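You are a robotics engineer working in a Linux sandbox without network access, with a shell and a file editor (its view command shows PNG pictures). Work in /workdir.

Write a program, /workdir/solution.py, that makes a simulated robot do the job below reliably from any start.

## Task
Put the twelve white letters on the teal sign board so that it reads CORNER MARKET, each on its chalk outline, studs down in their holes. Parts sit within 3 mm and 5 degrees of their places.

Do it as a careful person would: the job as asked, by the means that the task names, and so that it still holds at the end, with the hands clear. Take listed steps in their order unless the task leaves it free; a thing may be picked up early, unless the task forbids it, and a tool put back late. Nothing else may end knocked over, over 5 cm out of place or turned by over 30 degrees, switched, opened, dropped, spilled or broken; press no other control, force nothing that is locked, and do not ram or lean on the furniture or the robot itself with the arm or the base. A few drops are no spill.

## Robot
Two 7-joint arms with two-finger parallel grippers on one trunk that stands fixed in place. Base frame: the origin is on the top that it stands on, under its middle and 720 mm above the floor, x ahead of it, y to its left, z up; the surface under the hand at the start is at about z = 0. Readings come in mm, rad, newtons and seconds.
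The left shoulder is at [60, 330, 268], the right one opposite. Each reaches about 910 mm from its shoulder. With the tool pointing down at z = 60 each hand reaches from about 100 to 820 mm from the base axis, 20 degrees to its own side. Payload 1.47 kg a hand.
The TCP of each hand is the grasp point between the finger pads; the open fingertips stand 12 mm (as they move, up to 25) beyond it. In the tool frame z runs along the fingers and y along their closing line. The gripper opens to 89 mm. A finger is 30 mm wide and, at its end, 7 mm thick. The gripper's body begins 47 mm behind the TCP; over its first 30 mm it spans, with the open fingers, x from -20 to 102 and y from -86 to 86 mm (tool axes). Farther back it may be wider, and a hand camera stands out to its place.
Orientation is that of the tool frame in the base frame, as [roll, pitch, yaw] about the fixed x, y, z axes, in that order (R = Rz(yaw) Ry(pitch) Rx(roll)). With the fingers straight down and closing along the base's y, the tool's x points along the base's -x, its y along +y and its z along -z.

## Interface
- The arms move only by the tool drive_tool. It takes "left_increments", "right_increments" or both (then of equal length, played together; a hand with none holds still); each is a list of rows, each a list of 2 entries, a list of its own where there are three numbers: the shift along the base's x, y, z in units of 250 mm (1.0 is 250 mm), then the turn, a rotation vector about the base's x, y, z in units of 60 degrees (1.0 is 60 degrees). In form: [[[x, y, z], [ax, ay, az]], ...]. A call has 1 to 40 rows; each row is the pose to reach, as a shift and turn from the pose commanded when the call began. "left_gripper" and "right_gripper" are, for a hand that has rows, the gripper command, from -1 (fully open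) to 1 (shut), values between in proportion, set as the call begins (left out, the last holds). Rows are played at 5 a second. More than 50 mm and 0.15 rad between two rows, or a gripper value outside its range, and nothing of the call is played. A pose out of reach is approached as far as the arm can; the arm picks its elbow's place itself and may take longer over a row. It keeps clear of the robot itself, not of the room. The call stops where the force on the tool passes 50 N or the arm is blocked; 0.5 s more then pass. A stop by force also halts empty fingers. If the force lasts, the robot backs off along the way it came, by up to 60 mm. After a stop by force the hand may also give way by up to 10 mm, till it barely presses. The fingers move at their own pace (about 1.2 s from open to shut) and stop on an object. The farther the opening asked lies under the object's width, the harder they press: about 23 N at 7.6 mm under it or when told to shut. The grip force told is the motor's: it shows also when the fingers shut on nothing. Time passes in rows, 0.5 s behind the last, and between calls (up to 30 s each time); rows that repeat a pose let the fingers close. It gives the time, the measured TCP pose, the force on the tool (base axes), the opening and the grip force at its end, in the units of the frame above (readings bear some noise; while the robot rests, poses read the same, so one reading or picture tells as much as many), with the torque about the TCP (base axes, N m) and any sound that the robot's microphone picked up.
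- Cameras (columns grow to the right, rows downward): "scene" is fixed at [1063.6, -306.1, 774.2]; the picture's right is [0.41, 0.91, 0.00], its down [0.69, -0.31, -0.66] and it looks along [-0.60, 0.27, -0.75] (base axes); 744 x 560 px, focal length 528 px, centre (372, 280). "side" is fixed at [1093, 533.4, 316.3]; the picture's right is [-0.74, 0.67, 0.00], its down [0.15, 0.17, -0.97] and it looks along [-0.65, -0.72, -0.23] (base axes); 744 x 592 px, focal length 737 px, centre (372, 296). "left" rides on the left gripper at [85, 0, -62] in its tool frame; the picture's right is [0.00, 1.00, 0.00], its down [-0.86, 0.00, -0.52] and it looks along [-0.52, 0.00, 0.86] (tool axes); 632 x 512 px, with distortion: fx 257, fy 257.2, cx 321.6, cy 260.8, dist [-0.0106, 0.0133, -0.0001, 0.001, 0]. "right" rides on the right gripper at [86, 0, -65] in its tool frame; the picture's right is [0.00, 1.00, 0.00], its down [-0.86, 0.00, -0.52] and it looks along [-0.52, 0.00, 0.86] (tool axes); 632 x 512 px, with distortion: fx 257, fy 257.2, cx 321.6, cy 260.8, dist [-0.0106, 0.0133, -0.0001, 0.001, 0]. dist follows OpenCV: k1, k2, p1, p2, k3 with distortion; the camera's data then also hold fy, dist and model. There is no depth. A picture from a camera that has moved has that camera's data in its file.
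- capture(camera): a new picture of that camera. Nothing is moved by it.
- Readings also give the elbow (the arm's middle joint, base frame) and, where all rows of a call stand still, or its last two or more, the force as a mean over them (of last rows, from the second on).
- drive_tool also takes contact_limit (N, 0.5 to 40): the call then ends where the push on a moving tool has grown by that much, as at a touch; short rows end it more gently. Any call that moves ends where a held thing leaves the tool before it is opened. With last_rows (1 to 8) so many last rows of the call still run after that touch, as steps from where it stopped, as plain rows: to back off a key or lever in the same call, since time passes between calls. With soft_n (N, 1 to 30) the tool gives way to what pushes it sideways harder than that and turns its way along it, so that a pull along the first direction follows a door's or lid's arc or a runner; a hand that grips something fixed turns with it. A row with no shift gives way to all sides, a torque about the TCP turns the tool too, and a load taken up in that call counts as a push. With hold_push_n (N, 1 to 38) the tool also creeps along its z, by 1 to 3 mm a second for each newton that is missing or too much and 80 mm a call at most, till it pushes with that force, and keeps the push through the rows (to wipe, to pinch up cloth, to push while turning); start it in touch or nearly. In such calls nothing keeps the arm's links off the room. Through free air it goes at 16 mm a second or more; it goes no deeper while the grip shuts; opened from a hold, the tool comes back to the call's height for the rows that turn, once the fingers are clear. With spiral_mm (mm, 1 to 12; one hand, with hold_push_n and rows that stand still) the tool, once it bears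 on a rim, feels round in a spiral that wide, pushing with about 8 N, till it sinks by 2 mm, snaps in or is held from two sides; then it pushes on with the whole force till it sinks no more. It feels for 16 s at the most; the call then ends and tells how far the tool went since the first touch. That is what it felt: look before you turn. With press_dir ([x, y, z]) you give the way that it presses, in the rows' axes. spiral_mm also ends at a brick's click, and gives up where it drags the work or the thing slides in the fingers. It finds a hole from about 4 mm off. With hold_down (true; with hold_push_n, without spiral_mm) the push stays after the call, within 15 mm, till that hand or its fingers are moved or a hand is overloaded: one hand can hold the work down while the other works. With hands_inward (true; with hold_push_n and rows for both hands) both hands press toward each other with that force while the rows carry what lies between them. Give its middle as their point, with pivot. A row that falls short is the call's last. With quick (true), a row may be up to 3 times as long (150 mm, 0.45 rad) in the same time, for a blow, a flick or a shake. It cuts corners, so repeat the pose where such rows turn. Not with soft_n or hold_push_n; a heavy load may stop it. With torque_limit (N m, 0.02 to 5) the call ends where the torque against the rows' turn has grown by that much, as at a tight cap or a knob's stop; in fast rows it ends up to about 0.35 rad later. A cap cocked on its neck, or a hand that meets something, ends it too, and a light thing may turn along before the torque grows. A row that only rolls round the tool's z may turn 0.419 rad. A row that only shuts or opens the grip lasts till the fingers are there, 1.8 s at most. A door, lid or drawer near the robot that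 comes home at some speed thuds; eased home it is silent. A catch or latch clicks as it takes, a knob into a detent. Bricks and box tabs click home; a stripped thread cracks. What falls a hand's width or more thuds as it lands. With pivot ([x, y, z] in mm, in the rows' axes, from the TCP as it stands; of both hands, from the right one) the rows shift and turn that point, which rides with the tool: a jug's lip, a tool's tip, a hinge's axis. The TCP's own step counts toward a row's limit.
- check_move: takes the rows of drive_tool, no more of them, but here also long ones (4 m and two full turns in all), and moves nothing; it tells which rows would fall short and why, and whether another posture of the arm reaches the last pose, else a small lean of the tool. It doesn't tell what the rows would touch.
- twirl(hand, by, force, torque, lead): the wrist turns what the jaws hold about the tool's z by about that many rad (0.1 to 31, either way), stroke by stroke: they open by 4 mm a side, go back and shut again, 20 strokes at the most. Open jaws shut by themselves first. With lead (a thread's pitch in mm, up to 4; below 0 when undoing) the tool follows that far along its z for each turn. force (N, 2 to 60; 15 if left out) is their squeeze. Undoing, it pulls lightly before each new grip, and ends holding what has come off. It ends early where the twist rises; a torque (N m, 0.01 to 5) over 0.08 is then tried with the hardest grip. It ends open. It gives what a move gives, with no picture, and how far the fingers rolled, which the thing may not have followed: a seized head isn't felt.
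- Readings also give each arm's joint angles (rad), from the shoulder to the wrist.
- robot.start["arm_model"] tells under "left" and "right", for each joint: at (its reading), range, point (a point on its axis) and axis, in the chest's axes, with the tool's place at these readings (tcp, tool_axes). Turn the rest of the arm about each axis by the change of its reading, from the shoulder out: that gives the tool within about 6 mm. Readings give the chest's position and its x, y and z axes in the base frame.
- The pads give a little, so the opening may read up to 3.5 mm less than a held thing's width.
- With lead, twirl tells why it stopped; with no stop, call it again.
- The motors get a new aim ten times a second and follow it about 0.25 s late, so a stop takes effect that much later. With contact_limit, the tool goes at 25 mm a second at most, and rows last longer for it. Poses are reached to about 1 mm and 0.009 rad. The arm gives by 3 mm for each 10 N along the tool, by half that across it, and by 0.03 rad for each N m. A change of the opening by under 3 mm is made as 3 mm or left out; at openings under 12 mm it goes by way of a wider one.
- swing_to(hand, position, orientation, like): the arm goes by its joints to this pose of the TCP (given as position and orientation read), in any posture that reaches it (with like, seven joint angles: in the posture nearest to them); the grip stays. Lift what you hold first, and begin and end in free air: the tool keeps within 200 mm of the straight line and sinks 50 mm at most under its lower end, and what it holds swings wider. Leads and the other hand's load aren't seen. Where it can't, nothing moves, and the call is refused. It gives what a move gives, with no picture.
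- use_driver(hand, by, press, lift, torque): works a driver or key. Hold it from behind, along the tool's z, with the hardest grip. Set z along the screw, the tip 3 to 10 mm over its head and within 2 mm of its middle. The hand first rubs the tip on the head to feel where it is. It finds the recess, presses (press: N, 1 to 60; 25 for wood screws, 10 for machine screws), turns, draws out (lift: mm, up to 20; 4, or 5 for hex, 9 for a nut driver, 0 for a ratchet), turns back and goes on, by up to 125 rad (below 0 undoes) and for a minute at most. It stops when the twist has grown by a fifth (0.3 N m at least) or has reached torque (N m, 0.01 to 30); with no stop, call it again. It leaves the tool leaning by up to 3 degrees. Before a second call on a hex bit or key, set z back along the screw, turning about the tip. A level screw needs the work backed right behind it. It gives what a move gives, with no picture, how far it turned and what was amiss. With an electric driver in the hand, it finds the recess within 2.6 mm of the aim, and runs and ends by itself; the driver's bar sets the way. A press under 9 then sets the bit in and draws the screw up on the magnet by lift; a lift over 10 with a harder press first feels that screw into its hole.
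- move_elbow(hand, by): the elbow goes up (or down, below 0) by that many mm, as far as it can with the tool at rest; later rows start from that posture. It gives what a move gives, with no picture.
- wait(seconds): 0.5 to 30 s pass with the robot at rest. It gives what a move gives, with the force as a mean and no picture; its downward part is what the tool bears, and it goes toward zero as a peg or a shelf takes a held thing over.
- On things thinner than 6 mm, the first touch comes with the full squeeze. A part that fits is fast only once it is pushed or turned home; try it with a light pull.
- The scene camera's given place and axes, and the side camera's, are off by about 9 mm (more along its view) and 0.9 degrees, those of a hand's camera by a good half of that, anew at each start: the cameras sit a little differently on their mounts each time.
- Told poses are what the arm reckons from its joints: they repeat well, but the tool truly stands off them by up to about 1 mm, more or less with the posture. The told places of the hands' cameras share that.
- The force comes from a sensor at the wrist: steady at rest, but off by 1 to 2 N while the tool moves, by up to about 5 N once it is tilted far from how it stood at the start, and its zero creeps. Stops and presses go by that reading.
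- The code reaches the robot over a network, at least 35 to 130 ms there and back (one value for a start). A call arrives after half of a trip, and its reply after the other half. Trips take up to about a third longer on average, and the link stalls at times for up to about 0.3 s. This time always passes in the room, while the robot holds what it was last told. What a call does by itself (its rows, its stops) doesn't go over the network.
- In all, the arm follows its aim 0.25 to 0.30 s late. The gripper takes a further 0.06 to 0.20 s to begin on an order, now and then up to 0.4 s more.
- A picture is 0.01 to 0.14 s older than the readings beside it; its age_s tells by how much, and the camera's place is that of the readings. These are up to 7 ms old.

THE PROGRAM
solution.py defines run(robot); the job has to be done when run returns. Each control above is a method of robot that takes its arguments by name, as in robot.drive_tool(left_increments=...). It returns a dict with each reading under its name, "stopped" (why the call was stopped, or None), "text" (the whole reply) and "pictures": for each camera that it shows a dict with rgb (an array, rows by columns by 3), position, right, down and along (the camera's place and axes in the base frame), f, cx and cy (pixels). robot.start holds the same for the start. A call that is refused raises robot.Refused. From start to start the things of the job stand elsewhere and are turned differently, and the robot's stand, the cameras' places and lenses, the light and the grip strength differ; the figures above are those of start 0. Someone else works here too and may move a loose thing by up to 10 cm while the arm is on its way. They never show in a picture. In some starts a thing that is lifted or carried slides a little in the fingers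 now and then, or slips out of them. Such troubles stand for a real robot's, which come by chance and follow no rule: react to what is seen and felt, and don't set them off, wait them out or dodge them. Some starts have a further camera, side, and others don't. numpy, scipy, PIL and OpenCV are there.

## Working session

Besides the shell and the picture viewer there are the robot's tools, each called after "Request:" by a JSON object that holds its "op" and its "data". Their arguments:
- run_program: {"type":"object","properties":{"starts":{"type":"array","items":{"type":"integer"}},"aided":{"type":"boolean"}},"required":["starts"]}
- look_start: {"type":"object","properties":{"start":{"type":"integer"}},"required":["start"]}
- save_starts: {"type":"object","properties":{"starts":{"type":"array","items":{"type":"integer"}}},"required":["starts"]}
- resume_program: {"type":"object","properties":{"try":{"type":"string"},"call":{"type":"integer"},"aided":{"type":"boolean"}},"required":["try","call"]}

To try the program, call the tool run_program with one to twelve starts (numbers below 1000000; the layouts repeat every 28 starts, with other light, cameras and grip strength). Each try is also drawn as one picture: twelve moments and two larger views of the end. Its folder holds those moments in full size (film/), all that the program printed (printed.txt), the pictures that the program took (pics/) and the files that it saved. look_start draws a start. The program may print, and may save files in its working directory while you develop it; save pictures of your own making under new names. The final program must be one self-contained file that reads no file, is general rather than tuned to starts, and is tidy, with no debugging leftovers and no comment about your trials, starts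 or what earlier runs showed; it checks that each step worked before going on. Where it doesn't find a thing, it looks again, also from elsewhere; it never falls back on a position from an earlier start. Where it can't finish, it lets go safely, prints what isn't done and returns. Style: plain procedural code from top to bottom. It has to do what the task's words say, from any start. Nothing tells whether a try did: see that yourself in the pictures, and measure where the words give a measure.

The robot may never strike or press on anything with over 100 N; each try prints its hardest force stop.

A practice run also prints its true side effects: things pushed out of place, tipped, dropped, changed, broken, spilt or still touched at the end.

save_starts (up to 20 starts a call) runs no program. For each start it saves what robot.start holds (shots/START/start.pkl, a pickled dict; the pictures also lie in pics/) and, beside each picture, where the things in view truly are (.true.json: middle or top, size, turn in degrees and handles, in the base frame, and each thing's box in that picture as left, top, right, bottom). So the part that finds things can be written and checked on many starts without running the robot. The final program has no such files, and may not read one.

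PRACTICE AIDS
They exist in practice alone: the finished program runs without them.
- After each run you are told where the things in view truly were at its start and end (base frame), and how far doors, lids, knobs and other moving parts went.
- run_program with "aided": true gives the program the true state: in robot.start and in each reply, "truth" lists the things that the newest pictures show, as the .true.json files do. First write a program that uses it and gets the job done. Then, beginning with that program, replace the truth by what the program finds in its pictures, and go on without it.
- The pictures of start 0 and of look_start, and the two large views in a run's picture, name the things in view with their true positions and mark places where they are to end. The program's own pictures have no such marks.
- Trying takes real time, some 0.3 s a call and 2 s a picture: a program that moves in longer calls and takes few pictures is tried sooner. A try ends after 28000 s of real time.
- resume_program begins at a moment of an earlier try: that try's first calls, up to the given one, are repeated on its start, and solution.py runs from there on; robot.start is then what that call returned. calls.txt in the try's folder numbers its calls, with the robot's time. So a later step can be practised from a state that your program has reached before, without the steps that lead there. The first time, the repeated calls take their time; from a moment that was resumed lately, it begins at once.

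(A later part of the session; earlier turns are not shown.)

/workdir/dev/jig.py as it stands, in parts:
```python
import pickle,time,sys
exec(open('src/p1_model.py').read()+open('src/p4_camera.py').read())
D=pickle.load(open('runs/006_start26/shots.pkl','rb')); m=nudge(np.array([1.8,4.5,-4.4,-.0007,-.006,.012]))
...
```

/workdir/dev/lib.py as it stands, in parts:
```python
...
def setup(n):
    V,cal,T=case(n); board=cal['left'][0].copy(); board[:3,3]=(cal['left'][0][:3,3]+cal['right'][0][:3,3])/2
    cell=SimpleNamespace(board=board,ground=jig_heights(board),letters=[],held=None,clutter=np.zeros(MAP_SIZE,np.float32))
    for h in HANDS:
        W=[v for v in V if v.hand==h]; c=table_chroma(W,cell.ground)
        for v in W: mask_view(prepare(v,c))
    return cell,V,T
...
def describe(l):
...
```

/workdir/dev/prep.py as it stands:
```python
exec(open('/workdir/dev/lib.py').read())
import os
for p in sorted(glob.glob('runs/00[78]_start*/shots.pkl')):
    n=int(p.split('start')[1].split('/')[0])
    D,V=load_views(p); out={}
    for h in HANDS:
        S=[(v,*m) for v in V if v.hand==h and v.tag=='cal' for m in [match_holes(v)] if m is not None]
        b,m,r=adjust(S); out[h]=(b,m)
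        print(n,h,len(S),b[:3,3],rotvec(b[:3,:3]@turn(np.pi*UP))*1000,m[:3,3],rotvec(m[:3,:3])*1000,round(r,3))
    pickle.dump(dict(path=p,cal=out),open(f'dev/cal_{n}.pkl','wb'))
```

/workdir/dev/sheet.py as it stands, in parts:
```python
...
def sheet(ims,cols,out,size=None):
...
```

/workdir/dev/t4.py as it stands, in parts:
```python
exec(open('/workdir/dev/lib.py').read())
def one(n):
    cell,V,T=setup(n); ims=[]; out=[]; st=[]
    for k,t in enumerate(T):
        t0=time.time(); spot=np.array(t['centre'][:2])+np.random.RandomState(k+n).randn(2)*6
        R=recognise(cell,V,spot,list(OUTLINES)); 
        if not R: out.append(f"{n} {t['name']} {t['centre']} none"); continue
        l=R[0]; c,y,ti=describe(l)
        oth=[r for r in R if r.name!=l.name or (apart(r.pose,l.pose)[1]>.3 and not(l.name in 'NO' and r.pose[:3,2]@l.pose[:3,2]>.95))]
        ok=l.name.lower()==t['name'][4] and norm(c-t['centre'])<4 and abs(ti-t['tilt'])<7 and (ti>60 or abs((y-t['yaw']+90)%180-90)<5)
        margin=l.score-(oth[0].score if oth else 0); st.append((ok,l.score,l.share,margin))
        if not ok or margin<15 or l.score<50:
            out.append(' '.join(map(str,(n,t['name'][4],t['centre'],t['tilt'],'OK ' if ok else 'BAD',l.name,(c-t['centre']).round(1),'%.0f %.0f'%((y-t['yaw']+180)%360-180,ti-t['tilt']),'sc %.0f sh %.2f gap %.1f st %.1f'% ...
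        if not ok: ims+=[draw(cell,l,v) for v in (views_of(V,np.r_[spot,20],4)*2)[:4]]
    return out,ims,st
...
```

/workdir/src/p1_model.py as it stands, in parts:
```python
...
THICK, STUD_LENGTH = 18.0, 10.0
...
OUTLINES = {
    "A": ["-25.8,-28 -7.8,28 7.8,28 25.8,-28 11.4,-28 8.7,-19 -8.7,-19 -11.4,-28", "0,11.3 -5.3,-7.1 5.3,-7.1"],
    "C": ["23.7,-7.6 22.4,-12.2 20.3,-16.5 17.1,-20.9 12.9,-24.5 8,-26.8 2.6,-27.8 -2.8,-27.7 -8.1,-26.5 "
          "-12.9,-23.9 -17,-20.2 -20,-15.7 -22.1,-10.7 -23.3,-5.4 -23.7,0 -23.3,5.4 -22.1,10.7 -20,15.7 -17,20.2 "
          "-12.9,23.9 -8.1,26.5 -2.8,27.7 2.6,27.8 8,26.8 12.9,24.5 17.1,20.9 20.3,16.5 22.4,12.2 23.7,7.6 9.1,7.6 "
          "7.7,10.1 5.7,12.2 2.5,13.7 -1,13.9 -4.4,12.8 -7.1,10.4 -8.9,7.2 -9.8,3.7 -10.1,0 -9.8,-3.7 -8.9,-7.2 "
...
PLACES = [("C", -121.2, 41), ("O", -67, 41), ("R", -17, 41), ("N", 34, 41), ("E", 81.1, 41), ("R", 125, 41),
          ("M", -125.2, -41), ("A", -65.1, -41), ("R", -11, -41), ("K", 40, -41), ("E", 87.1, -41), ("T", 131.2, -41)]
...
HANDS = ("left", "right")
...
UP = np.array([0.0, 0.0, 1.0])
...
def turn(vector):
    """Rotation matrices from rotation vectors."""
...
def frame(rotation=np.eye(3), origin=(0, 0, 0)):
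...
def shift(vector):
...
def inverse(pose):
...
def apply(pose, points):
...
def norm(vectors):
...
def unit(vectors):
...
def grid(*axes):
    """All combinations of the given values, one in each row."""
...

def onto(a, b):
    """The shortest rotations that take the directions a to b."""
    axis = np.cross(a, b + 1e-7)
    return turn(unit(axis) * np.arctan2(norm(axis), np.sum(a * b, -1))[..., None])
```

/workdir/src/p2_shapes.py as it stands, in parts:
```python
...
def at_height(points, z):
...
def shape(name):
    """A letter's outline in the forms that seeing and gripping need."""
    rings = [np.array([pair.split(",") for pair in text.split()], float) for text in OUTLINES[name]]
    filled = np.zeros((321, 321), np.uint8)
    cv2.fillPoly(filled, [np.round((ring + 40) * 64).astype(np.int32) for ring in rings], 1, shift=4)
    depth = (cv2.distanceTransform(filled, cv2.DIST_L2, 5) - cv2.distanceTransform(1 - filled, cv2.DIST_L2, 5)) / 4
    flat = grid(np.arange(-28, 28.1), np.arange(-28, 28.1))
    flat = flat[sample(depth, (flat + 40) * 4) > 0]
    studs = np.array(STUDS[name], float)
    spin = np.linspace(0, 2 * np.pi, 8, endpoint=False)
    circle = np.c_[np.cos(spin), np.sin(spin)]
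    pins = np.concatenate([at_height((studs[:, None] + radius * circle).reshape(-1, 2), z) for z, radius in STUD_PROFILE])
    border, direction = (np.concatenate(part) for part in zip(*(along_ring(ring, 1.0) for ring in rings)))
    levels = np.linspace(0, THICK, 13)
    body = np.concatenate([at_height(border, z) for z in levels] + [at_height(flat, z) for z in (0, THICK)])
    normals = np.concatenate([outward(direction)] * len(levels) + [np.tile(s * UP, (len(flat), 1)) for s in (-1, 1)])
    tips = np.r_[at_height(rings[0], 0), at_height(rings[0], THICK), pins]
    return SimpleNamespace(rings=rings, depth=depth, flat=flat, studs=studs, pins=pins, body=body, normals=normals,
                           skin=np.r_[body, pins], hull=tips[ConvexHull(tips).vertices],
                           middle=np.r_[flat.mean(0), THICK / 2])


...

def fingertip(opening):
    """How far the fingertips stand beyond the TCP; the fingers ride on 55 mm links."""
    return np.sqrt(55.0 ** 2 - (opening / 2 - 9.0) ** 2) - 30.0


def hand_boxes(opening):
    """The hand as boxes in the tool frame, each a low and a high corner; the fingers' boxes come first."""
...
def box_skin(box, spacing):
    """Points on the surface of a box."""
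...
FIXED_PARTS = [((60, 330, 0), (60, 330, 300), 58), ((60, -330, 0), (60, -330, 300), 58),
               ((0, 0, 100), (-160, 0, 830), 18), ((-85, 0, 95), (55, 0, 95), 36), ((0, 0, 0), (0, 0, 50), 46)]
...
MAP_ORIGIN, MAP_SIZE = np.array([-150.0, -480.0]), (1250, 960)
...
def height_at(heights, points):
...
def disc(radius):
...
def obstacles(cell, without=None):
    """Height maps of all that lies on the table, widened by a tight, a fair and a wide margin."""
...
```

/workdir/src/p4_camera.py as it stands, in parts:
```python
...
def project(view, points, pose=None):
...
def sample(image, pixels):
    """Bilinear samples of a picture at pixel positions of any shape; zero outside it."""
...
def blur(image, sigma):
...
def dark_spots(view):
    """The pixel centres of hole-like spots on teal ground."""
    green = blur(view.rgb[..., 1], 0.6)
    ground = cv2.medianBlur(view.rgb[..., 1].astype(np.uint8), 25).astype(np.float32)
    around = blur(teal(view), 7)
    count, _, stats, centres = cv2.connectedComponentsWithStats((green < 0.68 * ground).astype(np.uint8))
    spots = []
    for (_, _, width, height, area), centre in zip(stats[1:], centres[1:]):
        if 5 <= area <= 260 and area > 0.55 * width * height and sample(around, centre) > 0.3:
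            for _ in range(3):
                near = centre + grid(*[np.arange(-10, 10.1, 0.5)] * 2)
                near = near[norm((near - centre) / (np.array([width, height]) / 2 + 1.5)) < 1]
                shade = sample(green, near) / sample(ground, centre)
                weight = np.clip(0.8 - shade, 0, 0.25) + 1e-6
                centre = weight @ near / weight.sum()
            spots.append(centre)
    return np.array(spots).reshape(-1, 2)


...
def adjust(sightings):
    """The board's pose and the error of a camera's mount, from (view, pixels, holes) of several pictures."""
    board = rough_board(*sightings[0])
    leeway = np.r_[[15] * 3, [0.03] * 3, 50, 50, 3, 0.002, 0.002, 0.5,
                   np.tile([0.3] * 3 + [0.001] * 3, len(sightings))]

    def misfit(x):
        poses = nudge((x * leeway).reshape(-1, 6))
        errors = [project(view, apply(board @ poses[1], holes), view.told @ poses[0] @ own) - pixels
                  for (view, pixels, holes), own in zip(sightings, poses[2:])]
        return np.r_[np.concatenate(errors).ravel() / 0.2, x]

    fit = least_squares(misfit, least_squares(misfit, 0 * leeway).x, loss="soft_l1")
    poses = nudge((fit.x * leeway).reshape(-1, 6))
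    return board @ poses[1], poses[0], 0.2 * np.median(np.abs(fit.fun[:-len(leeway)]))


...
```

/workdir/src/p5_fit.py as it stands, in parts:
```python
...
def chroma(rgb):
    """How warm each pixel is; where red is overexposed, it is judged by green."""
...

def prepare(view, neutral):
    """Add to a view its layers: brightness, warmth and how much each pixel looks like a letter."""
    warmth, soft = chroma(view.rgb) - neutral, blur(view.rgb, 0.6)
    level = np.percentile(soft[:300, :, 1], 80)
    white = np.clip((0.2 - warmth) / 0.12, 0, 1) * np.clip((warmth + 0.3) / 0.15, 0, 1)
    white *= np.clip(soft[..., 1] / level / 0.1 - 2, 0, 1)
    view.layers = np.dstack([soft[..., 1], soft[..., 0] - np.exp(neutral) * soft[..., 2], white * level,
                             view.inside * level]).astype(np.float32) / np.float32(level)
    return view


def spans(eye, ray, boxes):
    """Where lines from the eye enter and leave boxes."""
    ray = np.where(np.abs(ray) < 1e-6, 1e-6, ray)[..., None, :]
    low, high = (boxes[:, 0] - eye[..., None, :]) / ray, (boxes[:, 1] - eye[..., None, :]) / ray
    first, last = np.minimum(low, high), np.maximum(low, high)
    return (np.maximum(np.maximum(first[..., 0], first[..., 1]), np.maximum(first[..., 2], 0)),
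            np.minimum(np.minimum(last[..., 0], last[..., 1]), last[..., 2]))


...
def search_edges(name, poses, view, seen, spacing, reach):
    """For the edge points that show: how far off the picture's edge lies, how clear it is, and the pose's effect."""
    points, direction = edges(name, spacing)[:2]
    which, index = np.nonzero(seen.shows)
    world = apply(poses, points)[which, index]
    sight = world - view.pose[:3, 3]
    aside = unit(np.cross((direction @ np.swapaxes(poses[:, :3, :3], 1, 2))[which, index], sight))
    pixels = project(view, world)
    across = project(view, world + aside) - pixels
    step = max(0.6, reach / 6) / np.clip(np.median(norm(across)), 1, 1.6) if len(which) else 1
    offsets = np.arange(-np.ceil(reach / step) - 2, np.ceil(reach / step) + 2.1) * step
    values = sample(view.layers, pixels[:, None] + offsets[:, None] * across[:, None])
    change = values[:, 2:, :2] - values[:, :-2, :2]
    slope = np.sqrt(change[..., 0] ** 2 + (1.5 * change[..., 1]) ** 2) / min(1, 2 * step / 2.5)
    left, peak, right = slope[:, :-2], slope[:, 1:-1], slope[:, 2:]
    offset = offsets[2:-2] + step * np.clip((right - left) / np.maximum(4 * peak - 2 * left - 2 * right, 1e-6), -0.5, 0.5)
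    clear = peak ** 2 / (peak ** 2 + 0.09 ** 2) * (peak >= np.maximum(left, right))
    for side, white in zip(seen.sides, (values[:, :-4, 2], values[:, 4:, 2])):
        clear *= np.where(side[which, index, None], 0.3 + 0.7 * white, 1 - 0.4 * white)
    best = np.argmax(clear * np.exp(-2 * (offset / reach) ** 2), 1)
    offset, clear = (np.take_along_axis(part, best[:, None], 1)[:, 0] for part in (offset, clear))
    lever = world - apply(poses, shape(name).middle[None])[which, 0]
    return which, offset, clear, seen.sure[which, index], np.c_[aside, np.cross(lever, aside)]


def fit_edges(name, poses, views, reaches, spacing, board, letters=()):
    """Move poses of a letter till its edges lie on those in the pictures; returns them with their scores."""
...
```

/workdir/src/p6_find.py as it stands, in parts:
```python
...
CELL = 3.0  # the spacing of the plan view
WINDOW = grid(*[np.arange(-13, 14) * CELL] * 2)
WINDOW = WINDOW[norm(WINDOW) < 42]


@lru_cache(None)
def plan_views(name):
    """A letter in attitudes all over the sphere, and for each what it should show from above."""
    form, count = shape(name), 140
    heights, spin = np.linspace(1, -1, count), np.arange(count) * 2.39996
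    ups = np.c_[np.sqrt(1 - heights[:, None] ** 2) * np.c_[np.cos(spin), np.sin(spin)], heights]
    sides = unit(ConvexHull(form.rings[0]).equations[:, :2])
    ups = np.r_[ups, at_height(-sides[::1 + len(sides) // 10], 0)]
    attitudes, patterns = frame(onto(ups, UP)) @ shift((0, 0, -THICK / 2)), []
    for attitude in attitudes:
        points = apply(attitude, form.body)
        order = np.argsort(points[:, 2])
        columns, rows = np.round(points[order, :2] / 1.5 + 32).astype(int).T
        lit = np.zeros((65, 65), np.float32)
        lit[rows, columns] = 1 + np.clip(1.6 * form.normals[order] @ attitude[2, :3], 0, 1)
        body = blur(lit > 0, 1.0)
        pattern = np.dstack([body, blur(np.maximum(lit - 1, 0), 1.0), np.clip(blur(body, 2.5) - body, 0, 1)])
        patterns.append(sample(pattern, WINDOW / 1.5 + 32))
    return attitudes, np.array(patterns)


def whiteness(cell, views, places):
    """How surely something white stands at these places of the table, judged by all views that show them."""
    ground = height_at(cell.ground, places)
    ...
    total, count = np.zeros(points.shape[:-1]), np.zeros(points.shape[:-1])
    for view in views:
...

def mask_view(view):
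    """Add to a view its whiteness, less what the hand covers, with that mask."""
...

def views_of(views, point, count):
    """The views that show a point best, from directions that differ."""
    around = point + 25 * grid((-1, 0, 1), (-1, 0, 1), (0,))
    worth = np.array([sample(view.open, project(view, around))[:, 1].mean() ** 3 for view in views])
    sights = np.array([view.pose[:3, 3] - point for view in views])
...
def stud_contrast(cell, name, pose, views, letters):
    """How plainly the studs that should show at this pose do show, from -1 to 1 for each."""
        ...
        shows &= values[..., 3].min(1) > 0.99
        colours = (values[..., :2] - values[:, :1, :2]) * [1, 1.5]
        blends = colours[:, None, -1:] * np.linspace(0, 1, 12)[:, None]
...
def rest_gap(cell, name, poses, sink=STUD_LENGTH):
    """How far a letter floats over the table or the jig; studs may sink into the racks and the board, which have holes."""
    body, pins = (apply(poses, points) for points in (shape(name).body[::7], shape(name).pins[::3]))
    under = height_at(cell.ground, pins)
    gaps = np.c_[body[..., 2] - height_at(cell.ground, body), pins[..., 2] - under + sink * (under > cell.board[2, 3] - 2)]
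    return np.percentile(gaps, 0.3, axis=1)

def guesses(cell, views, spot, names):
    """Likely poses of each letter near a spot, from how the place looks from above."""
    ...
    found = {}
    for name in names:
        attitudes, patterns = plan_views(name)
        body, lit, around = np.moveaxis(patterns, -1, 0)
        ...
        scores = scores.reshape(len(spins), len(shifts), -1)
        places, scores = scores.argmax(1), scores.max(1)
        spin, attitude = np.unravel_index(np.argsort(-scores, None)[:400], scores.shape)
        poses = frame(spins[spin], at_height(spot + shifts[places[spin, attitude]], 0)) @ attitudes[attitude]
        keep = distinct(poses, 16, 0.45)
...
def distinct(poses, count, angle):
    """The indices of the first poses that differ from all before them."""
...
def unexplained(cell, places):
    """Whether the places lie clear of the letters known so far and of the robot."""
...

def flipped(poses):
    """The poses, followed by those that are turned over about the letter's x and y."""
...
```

View /workdir/view/a.jpg

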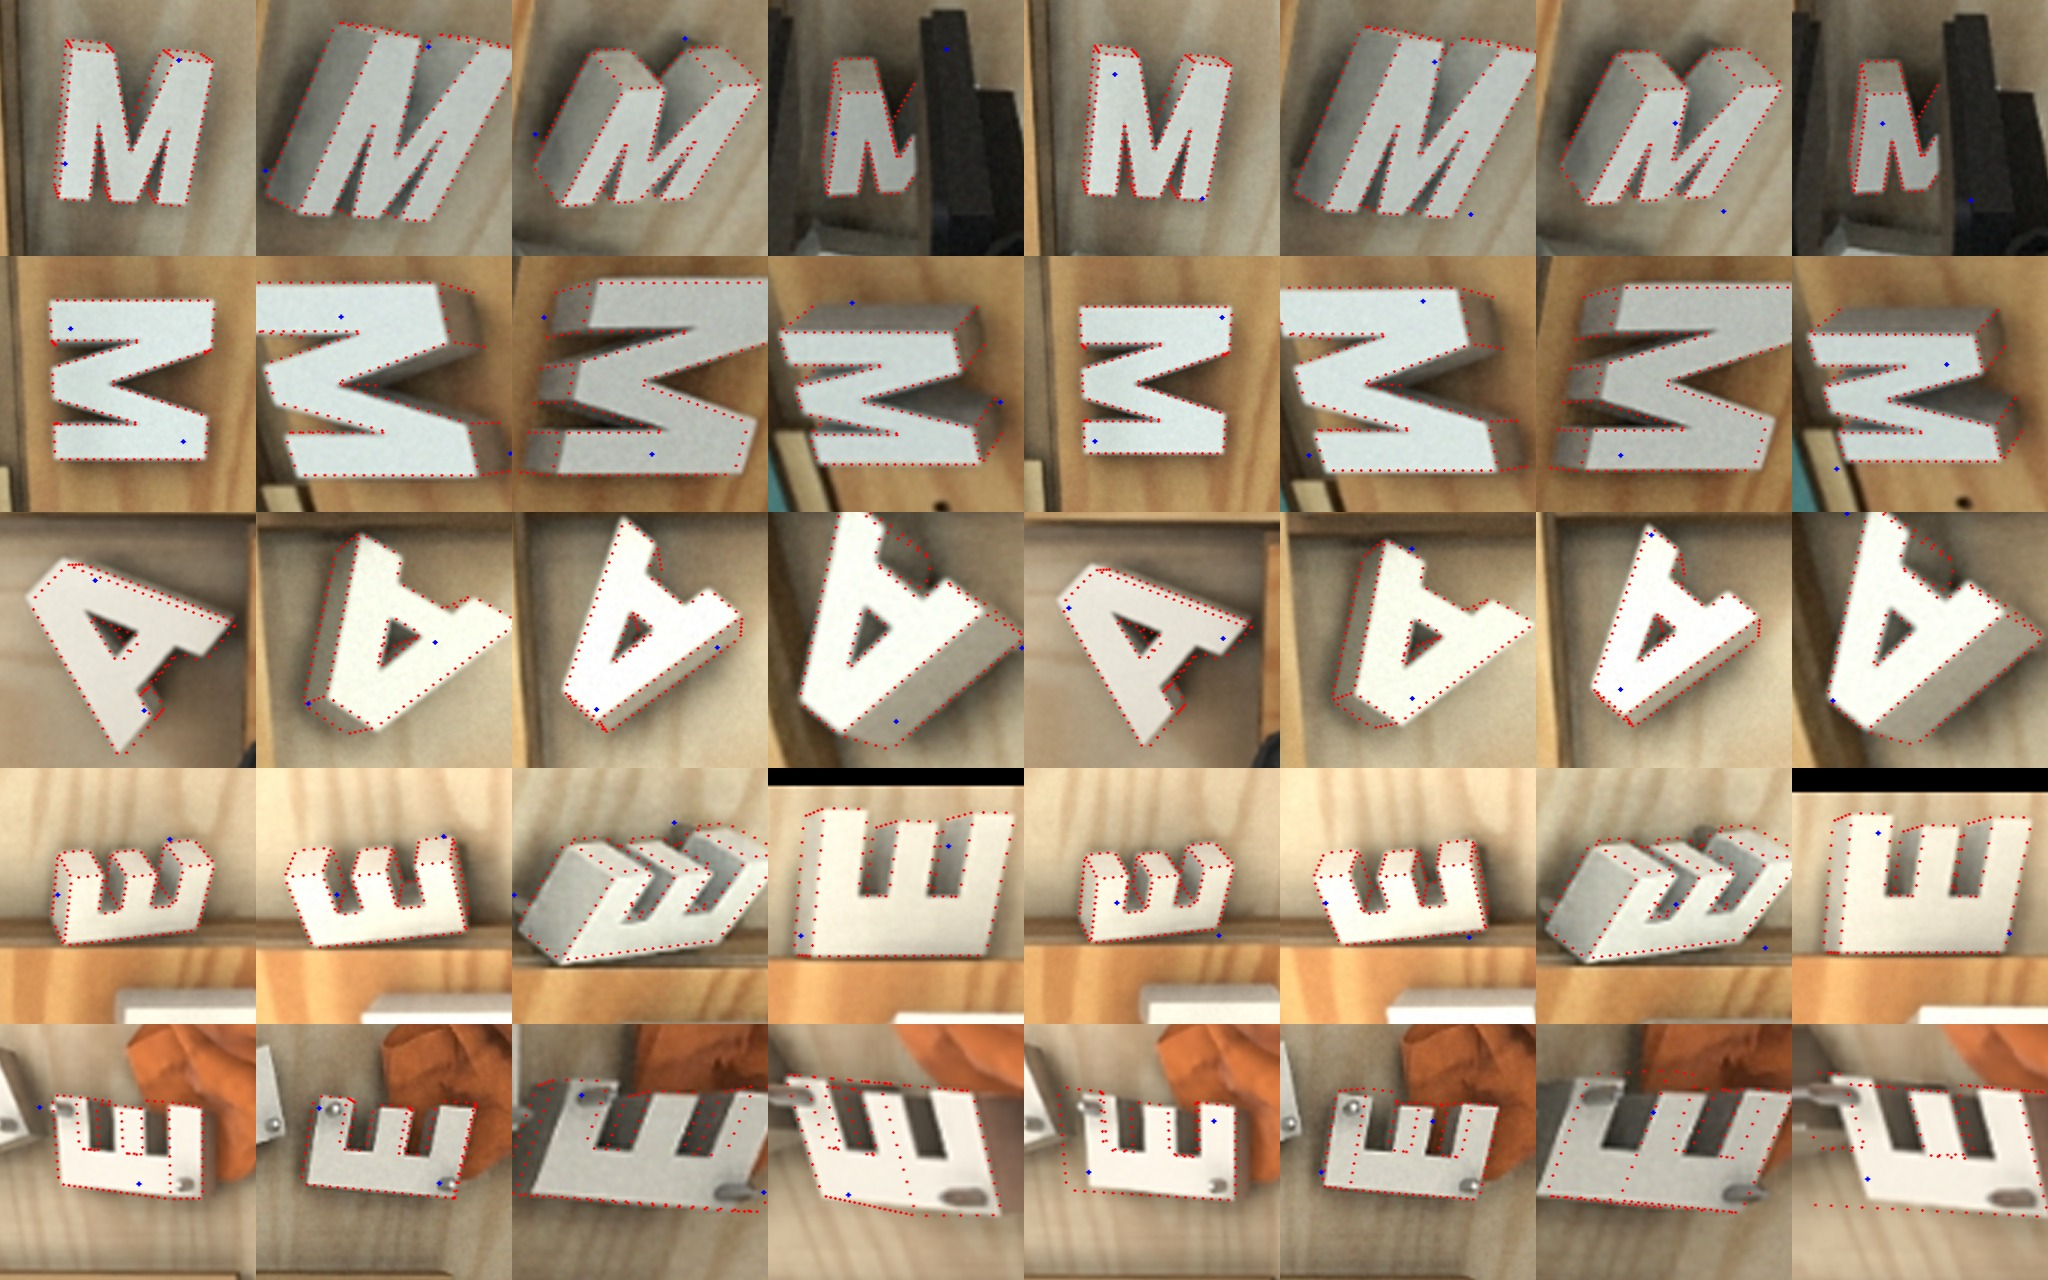

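```bash
cd /workdir; python3 - <<'E'
s=open('src/p2_shapes.py').read()
s=s.replace('''def fingertip(opening):''','''@lru_cache(None)
def rests(name):
    """The poses, at the origin of a level top, in which a letter lies firmly."""
    form, poses = shape(name), []
    for plane in ConvexHull(form.hull).equations:
        pose = frame(onto(-plane[:3], UP)) @ shift(-form.middle)
        points = apply(pose, form.hull)
        pose[2, 3] -= points[:, 2].min()
        feet = points[points[:, 2] < points[:, 2].min() + 0.25, :2]
        margin = -ConvexHull(np.r_[feet, feet + 0.01, feet + [0, 0.02]]).equations[:, 2].max()
        if margin > 0.1 * pose[2] @ np.r_[form.middle, 1] and all(other[2, :3] @ pose[2, :3] < 0.995 for other in poses):
            poses.append(pose)
    return np.array(poses)


def fingertip(opening):''')
open('src/p2_shapes.py','w').write(s)
s=open('src/p4_camera.py').read()
s=s.replace("50, 50, 3, 0.002, 0.002, 0.5,\n                   np.tile([0.3] * 3 + [0.001] * 3","50, 50, 0.5, 0.001, 0.001, 0.5,\n                   np.tile([0.4] * 3 + [0.0012] * 3")
s=s.replace("shade = sample(green, near) / sample(ground, centre)","shade = sample(green, near) / (sample(ground, centre) + 1)")
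open('src/p4_camera.py','w').write(s)
s=open('src/p6_find.py').read()
s=s.replace('''    sides = unit(ConvexHull(form.rings[0]).equations[:, :2])
    ups = np.r_[ups, at_height(-sides[::1 + len(sides) // 10], 0)]
''','''    ups = np.r_[rests(name)[:, 2, :3], ups]
''')
s=s.replace('''        places, scores = scores.argmax(1), scores.max(1)
''','''        places, scores = scores.argmax(1), scores.max(1)
        scores[:, :len(rests(name)) + 1] += 4
''')
s=s.replace("height_at(cell.ground, pins)","height_at(cell.firm, pins)").replace("height_at(cell.ground, body)","height_at(cell.firm, body)")
a=s.index('def flipped')
s=s[:a]+'''def varied(pose, turns, shifts=((0, 0, 0),)):
    """A letter's pose, turned about its body's middle and shifted by each of the given amounts in its own frame."""
    centre = shift((0, 0, THICK / 2))
    return (pose @ centre @ frame(turn(turns)[:, None], shifts) @ inverse(centre)).reshape(-1, 4, 4)


def judged(cell, name, poses, views, others):
    """Closely fitted poses of a letter, scored by its edges, its studs and how it rests."""
    poses, scores, shares = fit_edges(name, poses, views, (4, 3, 2.5, 2, 2, 1.5), 3.0, cell.board, others)
    gaps = rest_gap(cell, name, poses)
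    scores += 20 * np.array([stud_contrast(cell, name, pose, views, others) for pose in poses])
    scores -= 5 * np.clip(-gaps - 3, 0, 8) + 2 * np.clip(gaps - 3, 0, 6)
    return [SimpleNamespace(name=name, pose=pose, score=score, share=share, place=None)
            for pose, score, share in zip(poses, scores, shares)]


def polished(cell, name, poses, views, others):
    """The best fits that grow from rough poses of a letter, each also turned over."""
    poses, scores, _ = fit_edges(name, poses, views, (7, 6, 5, 4, 4, 3), 6.0, cell.board, others)
    order = [i for i in np.argsort(-scores) if scores[i] >= scores.max() - 25]
    poses = poses[order][distinct(poses[order], 2, 0.15)]
    poses = np.concatenate([varied(pose, np.pi * np.eye(4)[:, :3]) for pose in poses])
    return judged(cell, name, poses[distinct(poses, 8, 0.15)], views, others)


def refit(cell, letter, views, others):
    """A letter fitted anew, from its pose and from poses near it."""
    tilts = 0.3 * np.array([(0, 0, 0), (1, 0, 0), (-1, 0, 0), (0, 1, 0), (0, -1, 0)])
    poses = varied(letter.pose, tilts, [(0, 0, 0), (0, 0, 5), (0, 0, -5)])
    return max(polished(cell, letter.name, poses, views, others), key=lambda fit: fit.score)


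def recognise(cell, views, spot):
    """The letter that explains best what the views show at a spot, or None."""
    views = views_of(views, np.r_[spot, 20], 4)
    if len(views) < 2:
        return None
    found = guesses(cell, views, spot)
    least = 0.6 * max(scores.max() for _, scores in found.values())
    fits = [fit for name, (poses, scores) in found.items() if scores.max() > least
            for fit in polished(cell, name, poses[scores > least], views, cell.letters)]
    if not fits:
        return None
    best = max(fits, key=lambda fit: fit.score)
    return max(best, refit(cell, best, views, cell.letters), key=lambda fit: fit.score)
'''
s=s.replace("def guesses(cell, views, spot, names):","def guesses(cell, views, spot):").replace("    for name in names:\n        attitudes","    for name in OUTLINES:\n        attitudes")
open('src/p6_find.py','w').write(s)
s=open('dev/lib.py').read()
s=s.replace("    for h in HANDS:\n        W=","    cell.firm=cv2.erode(cell.ground,disc(3))\n    for h in HANDS:\n        W=")
open('dev/lib.py','w').write(s)
s=open('dev/t4.py').read()
s=s.replace("R=recognise(cell,V,spot,list(OUTLINES)); ","R=recognise(cell,V,spot); R=[R] if R else []").replace("'sc %.0f sh %.2f gap %.1f st %.1f'%(l.score,l.share,l.gap,l.studs)","'sc %.0f sh %.2f'%(l.score,l.share)")
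open('dev/t4.py','w').write(s)
E
export OPENBLAS_NUM_THREADS=1; python3 dev/prep.py | cut -c1-60 | paste - - ; python3 -c "
exec(open('/workdir/dev/lib.py').read())
for n in OUTLINES: print(n,[ (int(np.degrees(np.arccos(p[2,2].clip(-1,1)))),int(np.degrees(np.arctan2(-p[2,1],-p[2,0])))) for p in rests(n)])
"; time python3 dev/t4.py
```

```text
26 left 5 [406.09  36.41  25.6 ] [-0.43  0.03 -0.06] [-2.16 	26 right 4 [405.14  34.98  24.82] [-2.55  0.54 -1.48] [ 1.89
32 left 5 [405.16  35.63  26.55] [-0.53  0.05 -1.02] [-1.09 	32 right 4 [404.81  35.48  25.81] [-0.63  0.52 -1.41] [1.37 
1 left 5 [405.19  35.78  26.42] [0.16 0.99 0.21] [-1.83  0.7	1 right 4 [405.81  35.51  25.27] [-0.65  0.7  -0.99] [-0.31 
11 left 5 [405.5   36.21  26.16] [ 0.05  0.12 -0.53] [ 1.15 	11 right 4 [405.08  35.92  25.52] [-0.23  0.5  -0.29] [-0.41
12 left 5 [405.29  35.48  26.  ] [-0.33  0.56 -0.74] [ 0.13 	12 right 4 [406.39  35.41  25.22] [-0.49  0.13 -2.99] [ 2.65
14 left 5 [404.43  35.22  26.41] [-0.29  1.46 -0.26] [ 3.42 	14 right 4 [403.72  36.05  25.47] [-0.84  1.63  0.7 ] [-0.84
19 left 5 [404.7   36.46  26.29] [-0.04  0.11 -0.71] [ -0.66	19 right 4 [404.89  35.93  25.57] [-0.57 -0.09  0.83] [ 1.67
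22 left 5 [405.23  35.5   26.7 ] [-0.62 -1.74 -1.34] [ 0.27 	22 right 4 [405.06  35.17  25.99] [-1.13 -0.24 -2.72] [-1.08
24 left 5 [455.33  36.14  26.55] [-0.17 -0.41  0.41] [-0.51 	24 right 4 [454.75  36.21  25.33] [-0.48 -0.16  0.88] [-3.19
25 left 5 [404.45  35.57  26.04] [ 0.15  0.35 -1.13] [ 6.1  	25 right 4 [404.39  35.85  25.54] [-0.63  0.37  0.55] [ 8.01
5 left 5 [405.11  35.39  26.42] [-0.89 -0.46 -1.88] [-2.26 -	5 right 4 [406.49  35.14  25.95] [-1.04 -1.07 -4.51] [  3.52
A [(40, 153), (13, -26), (89, -89), (89, 17), (89, 162), (89, 89), (179, -135)]
C [(24, -19), (21, 160), (89, 0), (179, -135)]
E [(21, 25), (21, -154), (89, 179), (89, -89), (89, 89), (89, 0), (179, -135)]
K [(16, 33), (17, -146), (89, -89), (89, 179), (179, -135), (89, 89), (89, 0)]
M [(15, 137), (15, -42), (89, 179), (89, -89), (89, 89), (89, 0), (179, -135)]
N [(16, 141), (16, -38), (89, 179), (89, -89), (89, 89), (89, 0), (179, -135)]
O [(25, 0), (25, 179), (179, -135)]
R [(18, -149), (21, 30), (89, -89), (89, 179), (89, 89), (89, 0), (179, -135)]
T [(16, 20), (89, -163), (89, 89), (89, -89), (179, -135), (89, -16)]
26 a [311.0, -104.0, 12.0] 14 OK  A [ 0.8 -1.4 -2.8] -1 0 sc 47 sh 0.44 | next 1.5s
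132.0 132 [[  1.    47.16   0.38  47.16]
 [  1.    65.2    0.47  65.2 ]
 [  1.   122.66   0.64 122.66]]
real	1m30.865s
user	2m44.906s
sys	0m3.340s
```

```bash
cd /workdir; python3 - <<'E'
s=open('src/p2_shapes.py').read()
a=s.index('@lru_cache(None)\ndef rests'); b=s.index('def fingertip')
s=s[:a]+'''@lru_cache(None)
def rests(name):
    """The poses, at the origin of a level top, in which a letter lies still; the lowest come first."""
    form, poses = shape(name), []
    rocking = turn(0.25 * at_height(circle(12), 0))
    for plane in sorted(ConvexHull(form.hull - form.middle).equations, key=lambda plane: -plane[3]):
        pose = frame(onto(-plane[:3], UP)) @ shift(-form.middle)
        heights = -(rocking[:, 2] @ apply(pose, form.hull).T).min(1)
        if heights.min() > 0.2 - plane[3] and all(other[2, :3] @ pose[2, :3] < 0.98 for other in poses):
            poses.append(shift(-plane[3] * UP) @ pose)
    return np.array(poses)


'''+s[b:]
s=s.replace('''    spin = np.linspace(0, 2 * np.pi, 8, endpoint=False)
    circle = np.c_[np.cos(spin), np.sin(spin)]
''','').replace("radius * circle)","radius * circle(8))")
open('src/p2_shapes.py','w').write(s)
s=open('src/p1_model.py').read()
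s=s.replace('''def onto(a, b):''','''def circle(count):
    """Points spread evenly round the unit circle."""
    angles = np.arange(count) * 2 * np.pi / count
    return np.c_[np.cos(angles), np.sin(angles)]


def onto(a, b):''')
open('src/p1_model.py','w').write(s)

s=open('src/p5_fit.py').read()
a=s.index('def prepare'); b=s.index('def spans')
s=s[:a]+'''def uncovered(view):
    """The pixels that neither the hand nor the robot's fixed parts cover."""
    mask = view.inside.astype(np.uint8)
    solids = [apply(view.tool, box_skin(box, 20.0)) for box in hand_boxes(view.opening)[:11]]
    for a, b, radius in FIXED_PARTS:
        ball = radius * unit(box_skin(np.array([-np.ones(3), np.ones(3)]), 0.5))
        solids += [centre + ball for centre in np.linspace(a, b, int(3 * norm(np.subtract(a, b)) / radius))]
    for points in solids:
        points = points[(points - view.pose[:3, 3]) @ view.pose[:3, 2] > 10]
        if len(points):
            cv2.fillConvexPoly(mask, cv2.convexHull(project(view, points).astype(np.int32)), 0)
    return cv2.erode(mask, disc(4))


def prepare(view, neutral):
    """Replace a view's colours by layers for finding edges, and by what each pixel seems to show."""
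    warmth, soft = chroma(view.rgb) - neutral, blur(view.rgb, 0.6)
    level = np.percentile(soft[:300, :, 1], 80)
    white = np.clip((0.2 - warmth) / 0.12, 0, 1) * np.clip((warmth + 0.3) / 0.15, 0, 1)
    white *= np.clip(soft[..., 1] / level / 0.1 - 2, 0, 1)
    warm = soft[..., 0] - np.exp(neutral) * soft[..., 2]
    view.layers = np.dstack([soft[..., 1] / level, 1.5 * warm / level, white, view.inside]).astype(np.float32)
    kinds = np.dstack([np.ones_like(white), white, np.abs(warmth - 0.3) < 0.18, np.abs(warmth - 0.2) > 0.5])
    view.kinds, view.rgb = (255 * kinds * uncovered(view)[..., None]).astype(np.uint8), None
    return view


'''+s[b:]
s=s.replace("slope = np.sqrt(change[..., 0] ** 2 + (1.5 * change[..., 1]) ** 2) /","slope = np.hypot(change[..., 0], change[..., 1]) /")
open('src/p5_fit.py','w').write(s)

s=open('src/p6_find.py').read()
a=s.index('def whiteness'); b=s.index('def views_of')
s=s[:a]+'''def agreement(views, points, kind):
    """The share of the views, among those that show the points, in which they look like a kind of thing."""
    total = sum(sample(view.kinds, project(view, points)) / 255 for view in views)
    return total[..., kind] / (total[..., SHOWN] + 0.05)


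def whiteness(cell, views, places):
    """How surely something white stands at these places of the table."""
    ground = height_at(cell.ground, places)
    return np.max([agreement(views, np.dstack([places, ground + z]), WHITE) for z in np.arange(6, 50, 5.0)], 0) ** 5


def map_table(cell, views):
    """Note where the table is bare, and heap up in the height map whatever else lies on it."""
    points = np.dstack([TABLE, np.full(TABLE.shape[:2], 4.0)])
    beside_jig = height_at(cell.ground, TABLE) < cell.board[2, 3] - 20
    cell.bare = beside_jig & (agreement(views, points, WOOD) > 0.5)
    heap = cv2.morphologyEx((beside_jig & (agreement(views, points, OTHER) > 0.8)).astype(np.uint8), cv2.MORPH_OPEN, disc(3))
    heights = np.minimum(0.9 * CELL * cv2.distanceTransform(heap, cv2.DIST_L2, 5) + 6 * heap, 100)
    cells = grid(*[np.arange(size) for size in MAP_SIZE]).reshape(MAP_SIZE + (2,)) + MAP_ORIGIN
    cell.clutter = np.maximum(sample(heights, (cells - TABLE[0, 0])[..., ::-1] / CELL), cell.ground)


'''+s[b:]
s=s.replace("sample(view.open, project(view, around))[:, 1].mean() ** 3","(sample(view.kinds, project(view, around))[:, SHOWN].mean() / 255) ** 3")
s=s.replace("colours = (values[..., :2] - values[:, :1, :2]) * [1, 1.5]","colours = values[..., :2] - values[:, :1, :2]")
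s=s.replace('''WINDOW = WINDOW[norm(WINDOW) < 42]
''','''WINDOW = WINDOW[norm(WINDOW) < 42]
TABLE = np.stack(np.meshgrid(np.arange(-60, 1030, CELL), np.arange(-420, 421, CELL), indexing="ij"), -1)
SHOWN, WHITE, WOOD, OTHER = range(4)  # the layers of a view's kinds
''')
s+='''

def is_sure(letter):
    return letter is not None and letter.score > 35 and letter.share > 0.36


def white_spots(cell, plan):
    """Where the plan view shows something white of a letter's size that no known letter explains; likeliest first."""
    plan = (plan * unexplained(cell, TABLE)).astype(np.float32)
    mass, around = (cv2.filter2D(plan, -1, disc(radius).astype(np.float32)) * CELL ** 2 for radius in (9, 19))
    worth, spots = np.where(mass > 200, np.minimum(mass, 1500) * mass / (around + 1) + 0.05 * mass, 0), []
    while worth.max() > 0:
        spot = TABLE.reshape(-1, 2)[worth.argmax()]
        worth[norm(TABLE - spot) < 45] = 0
        weight = plan * (norm(TABLE - spot) < 33)
        spots.append(np.tensordot(weight, TABLE, 2) / weight.sum())
    return spots


def find_letters(cell, views):
    """Add to the known letters those that the views show; returns the white spots that stay in doubt."""
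    plan, doubts = whiteness(cell, views, TABLE), []
    while len(cell.letters) < len(PLACES) and len(doubts) < 10:
        spots = [spot for spot in white_spots(cell, plan) if all(norm(spot - doubt) > 12 for doubt in doubts)]
        if not spots:
            break
        letter = recognise(cell, views, spots[0])
        if is_sure(letter):
            cell.letters.append(letter)
        else:
            doubts.append(spots[0])
    return [spot for spot in white_spots(cell, plan) if any(norm(spot - doubt) < 25 for doubt in doubts)]
'''
open('src/p6_find.py','w').write(s)
s=open('dev/lib.py').read()
s=s.replace("for v in W: mask_view(prepare(v,c))","for v in W: rgb=v.rgb.astype(np.uint8); prepare(v,c); v.rgb=rgb")
open('dev/lib.py','w').write(s)
E
cat > dev/t6.py <<'E'
exec(open('/workdir/dev/lib.py').read())
def one(n):
    cell,V,T=setup(n); out=[]; t0=time.time()
    map_table(cell,V)
    global recognise
    rec=recognise; log=[]
    def r2(c,v,s):
        l=rec(c,v,s); 
        if not is_sure(l): log.append((s.round().tolist(),l and (l.name,round(l.score),round(l.share,2))))
        return l
    recognise=r2
    d=find_letters(cell,V); recognise=rec
    for l in cell.letters:
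        c,y,ti=describe(l); t=min(T,key=lambda t:norm(c-t['centre']))
        ok=l.name.lower()==t['name'][4] and norm(c-t['centre'])<4 and abs(ti-t['tilt'])<7 and (ti>60 or abs((y-t['yaw']+90)%180-90)<5)
        if not ok or l.score<55: out.append((ok,l.name,c.round(),round(y),round(ti),round(l.score),round(l.share,2),t['name'],t['centre'],t['tilt']))
    pickle.dump(cell,open(f'dev/cell_{n}.pkl','wb'))
    im=np.dstack([obstacles(cell).tight[::3,::3]*2.5]*3); b=cell.bare; im[30:30+b.shape[0],20:20+b.shape[1],1]+=b*50
    return (n,len(cell.letters),round(time.time()-t0),out,log),im.clip(0,255).astype(np.uint8)
from multiprocessing import Pool
cv2.setNumThreads(1); ims=[]
for o,im in Pool(2).imap(one,[int(a) for a in sys.argv[1].split(',')] if len(sys.argv)>1 else [1,5,11,12,14,19,22,24,25,26,32]): print(*o); ims.append(im)
sheet(ims,6,'view/a.jpg')
E
export OPENBLAS_NUM_THREADS=1; python3 -c "
exec(open('/workdir/dev/lib.py').read())
for n in OUTLINES: print(n,[ (int(np.degrees(np.arccos(p[2,2].clip(-1,1)))),int(np.degrees(np.arctan2(-p[2,1],-p[2,0])))) for p in rests(n)])
"; time python3 dev/t6.py
```

```text
A [(179, -135), (13, -26), (89, 17), (89, 162), (68, 162), (68, 17), (40, 153), (89, -89), (89, 89)]
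C [(179, -135), (21, 160), (24, -19), (89, 175), (89, 0)]
E [(179, -135), (89, 179), (21, -154), (89, 0), (21, 25), (89, 89), (89, -89)]
K [(179, -135), (17, -146), (89, 179), (16, 33), (89, 0), (89, -89), (89, 89)]
M [(179, -135), (15, -42), (15, 137), (0, 45), (89, 179), (89, 0), (89, -89), (89, 89)]
N [(179, -135), (16, 141), (16, -38), (0, 45), (89, 179), (89, 0), (89, -89), (89, 89)]
O [(179, -135), (25, 0), (25, 179), (89, -3), (89, -176)]
R [(179, -135), (89, 179), (21, 30), (18, -149), (89, 0), (89, 89), (89, -89)]
T [(179, -135), (16, 20), (89, -163), (89, -16), (62, -16), (61, -163), (89, 89), (89, -89)]
1 12 18 [] []
5 11 19 [(np.True_, 'N', array([752., -70.,  18.]), -162, 28, 54, np.float64(0.42), 'cut n letter', [752.0, -68.0, 18.0], 27)] [([650.0, 171.0], ('E', 51, np.float64(0.35))), ([-28.0, -327.0], None), ([942.0, -353.0], None), ([-30.0, 336.0], None), ([974.0, -380.0], None), ([1003.0, -404.0], None), ([42.0, -417.0], None), ([309.0, 410.0], ('T', -47, np.float64(0.13))), ([967.0, -405.0], None), ([884.0, -411.0], None)]
11 12 18 [] [([892.0, -408.0], None)]
12 12 19 [(np.True_, 'A', array([ 169., -145.,   12.]), 66, 14, 54, np.float64(0.47), 'cut a letter', [169.0, -146.0, 12.0], 14)] []
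14 12 18 [] []
19 12 19 [] []
22 12 20 [] []
24 12 19 [] [([894.0, -407.0], None)]
25 12 18 [] []
26 12 19 [(np.True_, 'R', array([677., -13.,  27.]), 180, 0, 53, np.float64(0.51), 'cut r letter', [677.0, -12.0, 30.0], 0), (np.True_, 'A', array([ 312., -105.,    9.]), 51, 14, 48, np.float64(0.44), 'cut a letter', [311.0, -104.0, 12.0], 14)] []
32 12 20 [] [([888.0, -410.0], None), ([-29.0, -331.0], None)]
real	1m58.844s
user	3m32.951s
sys	0m3.736s
```

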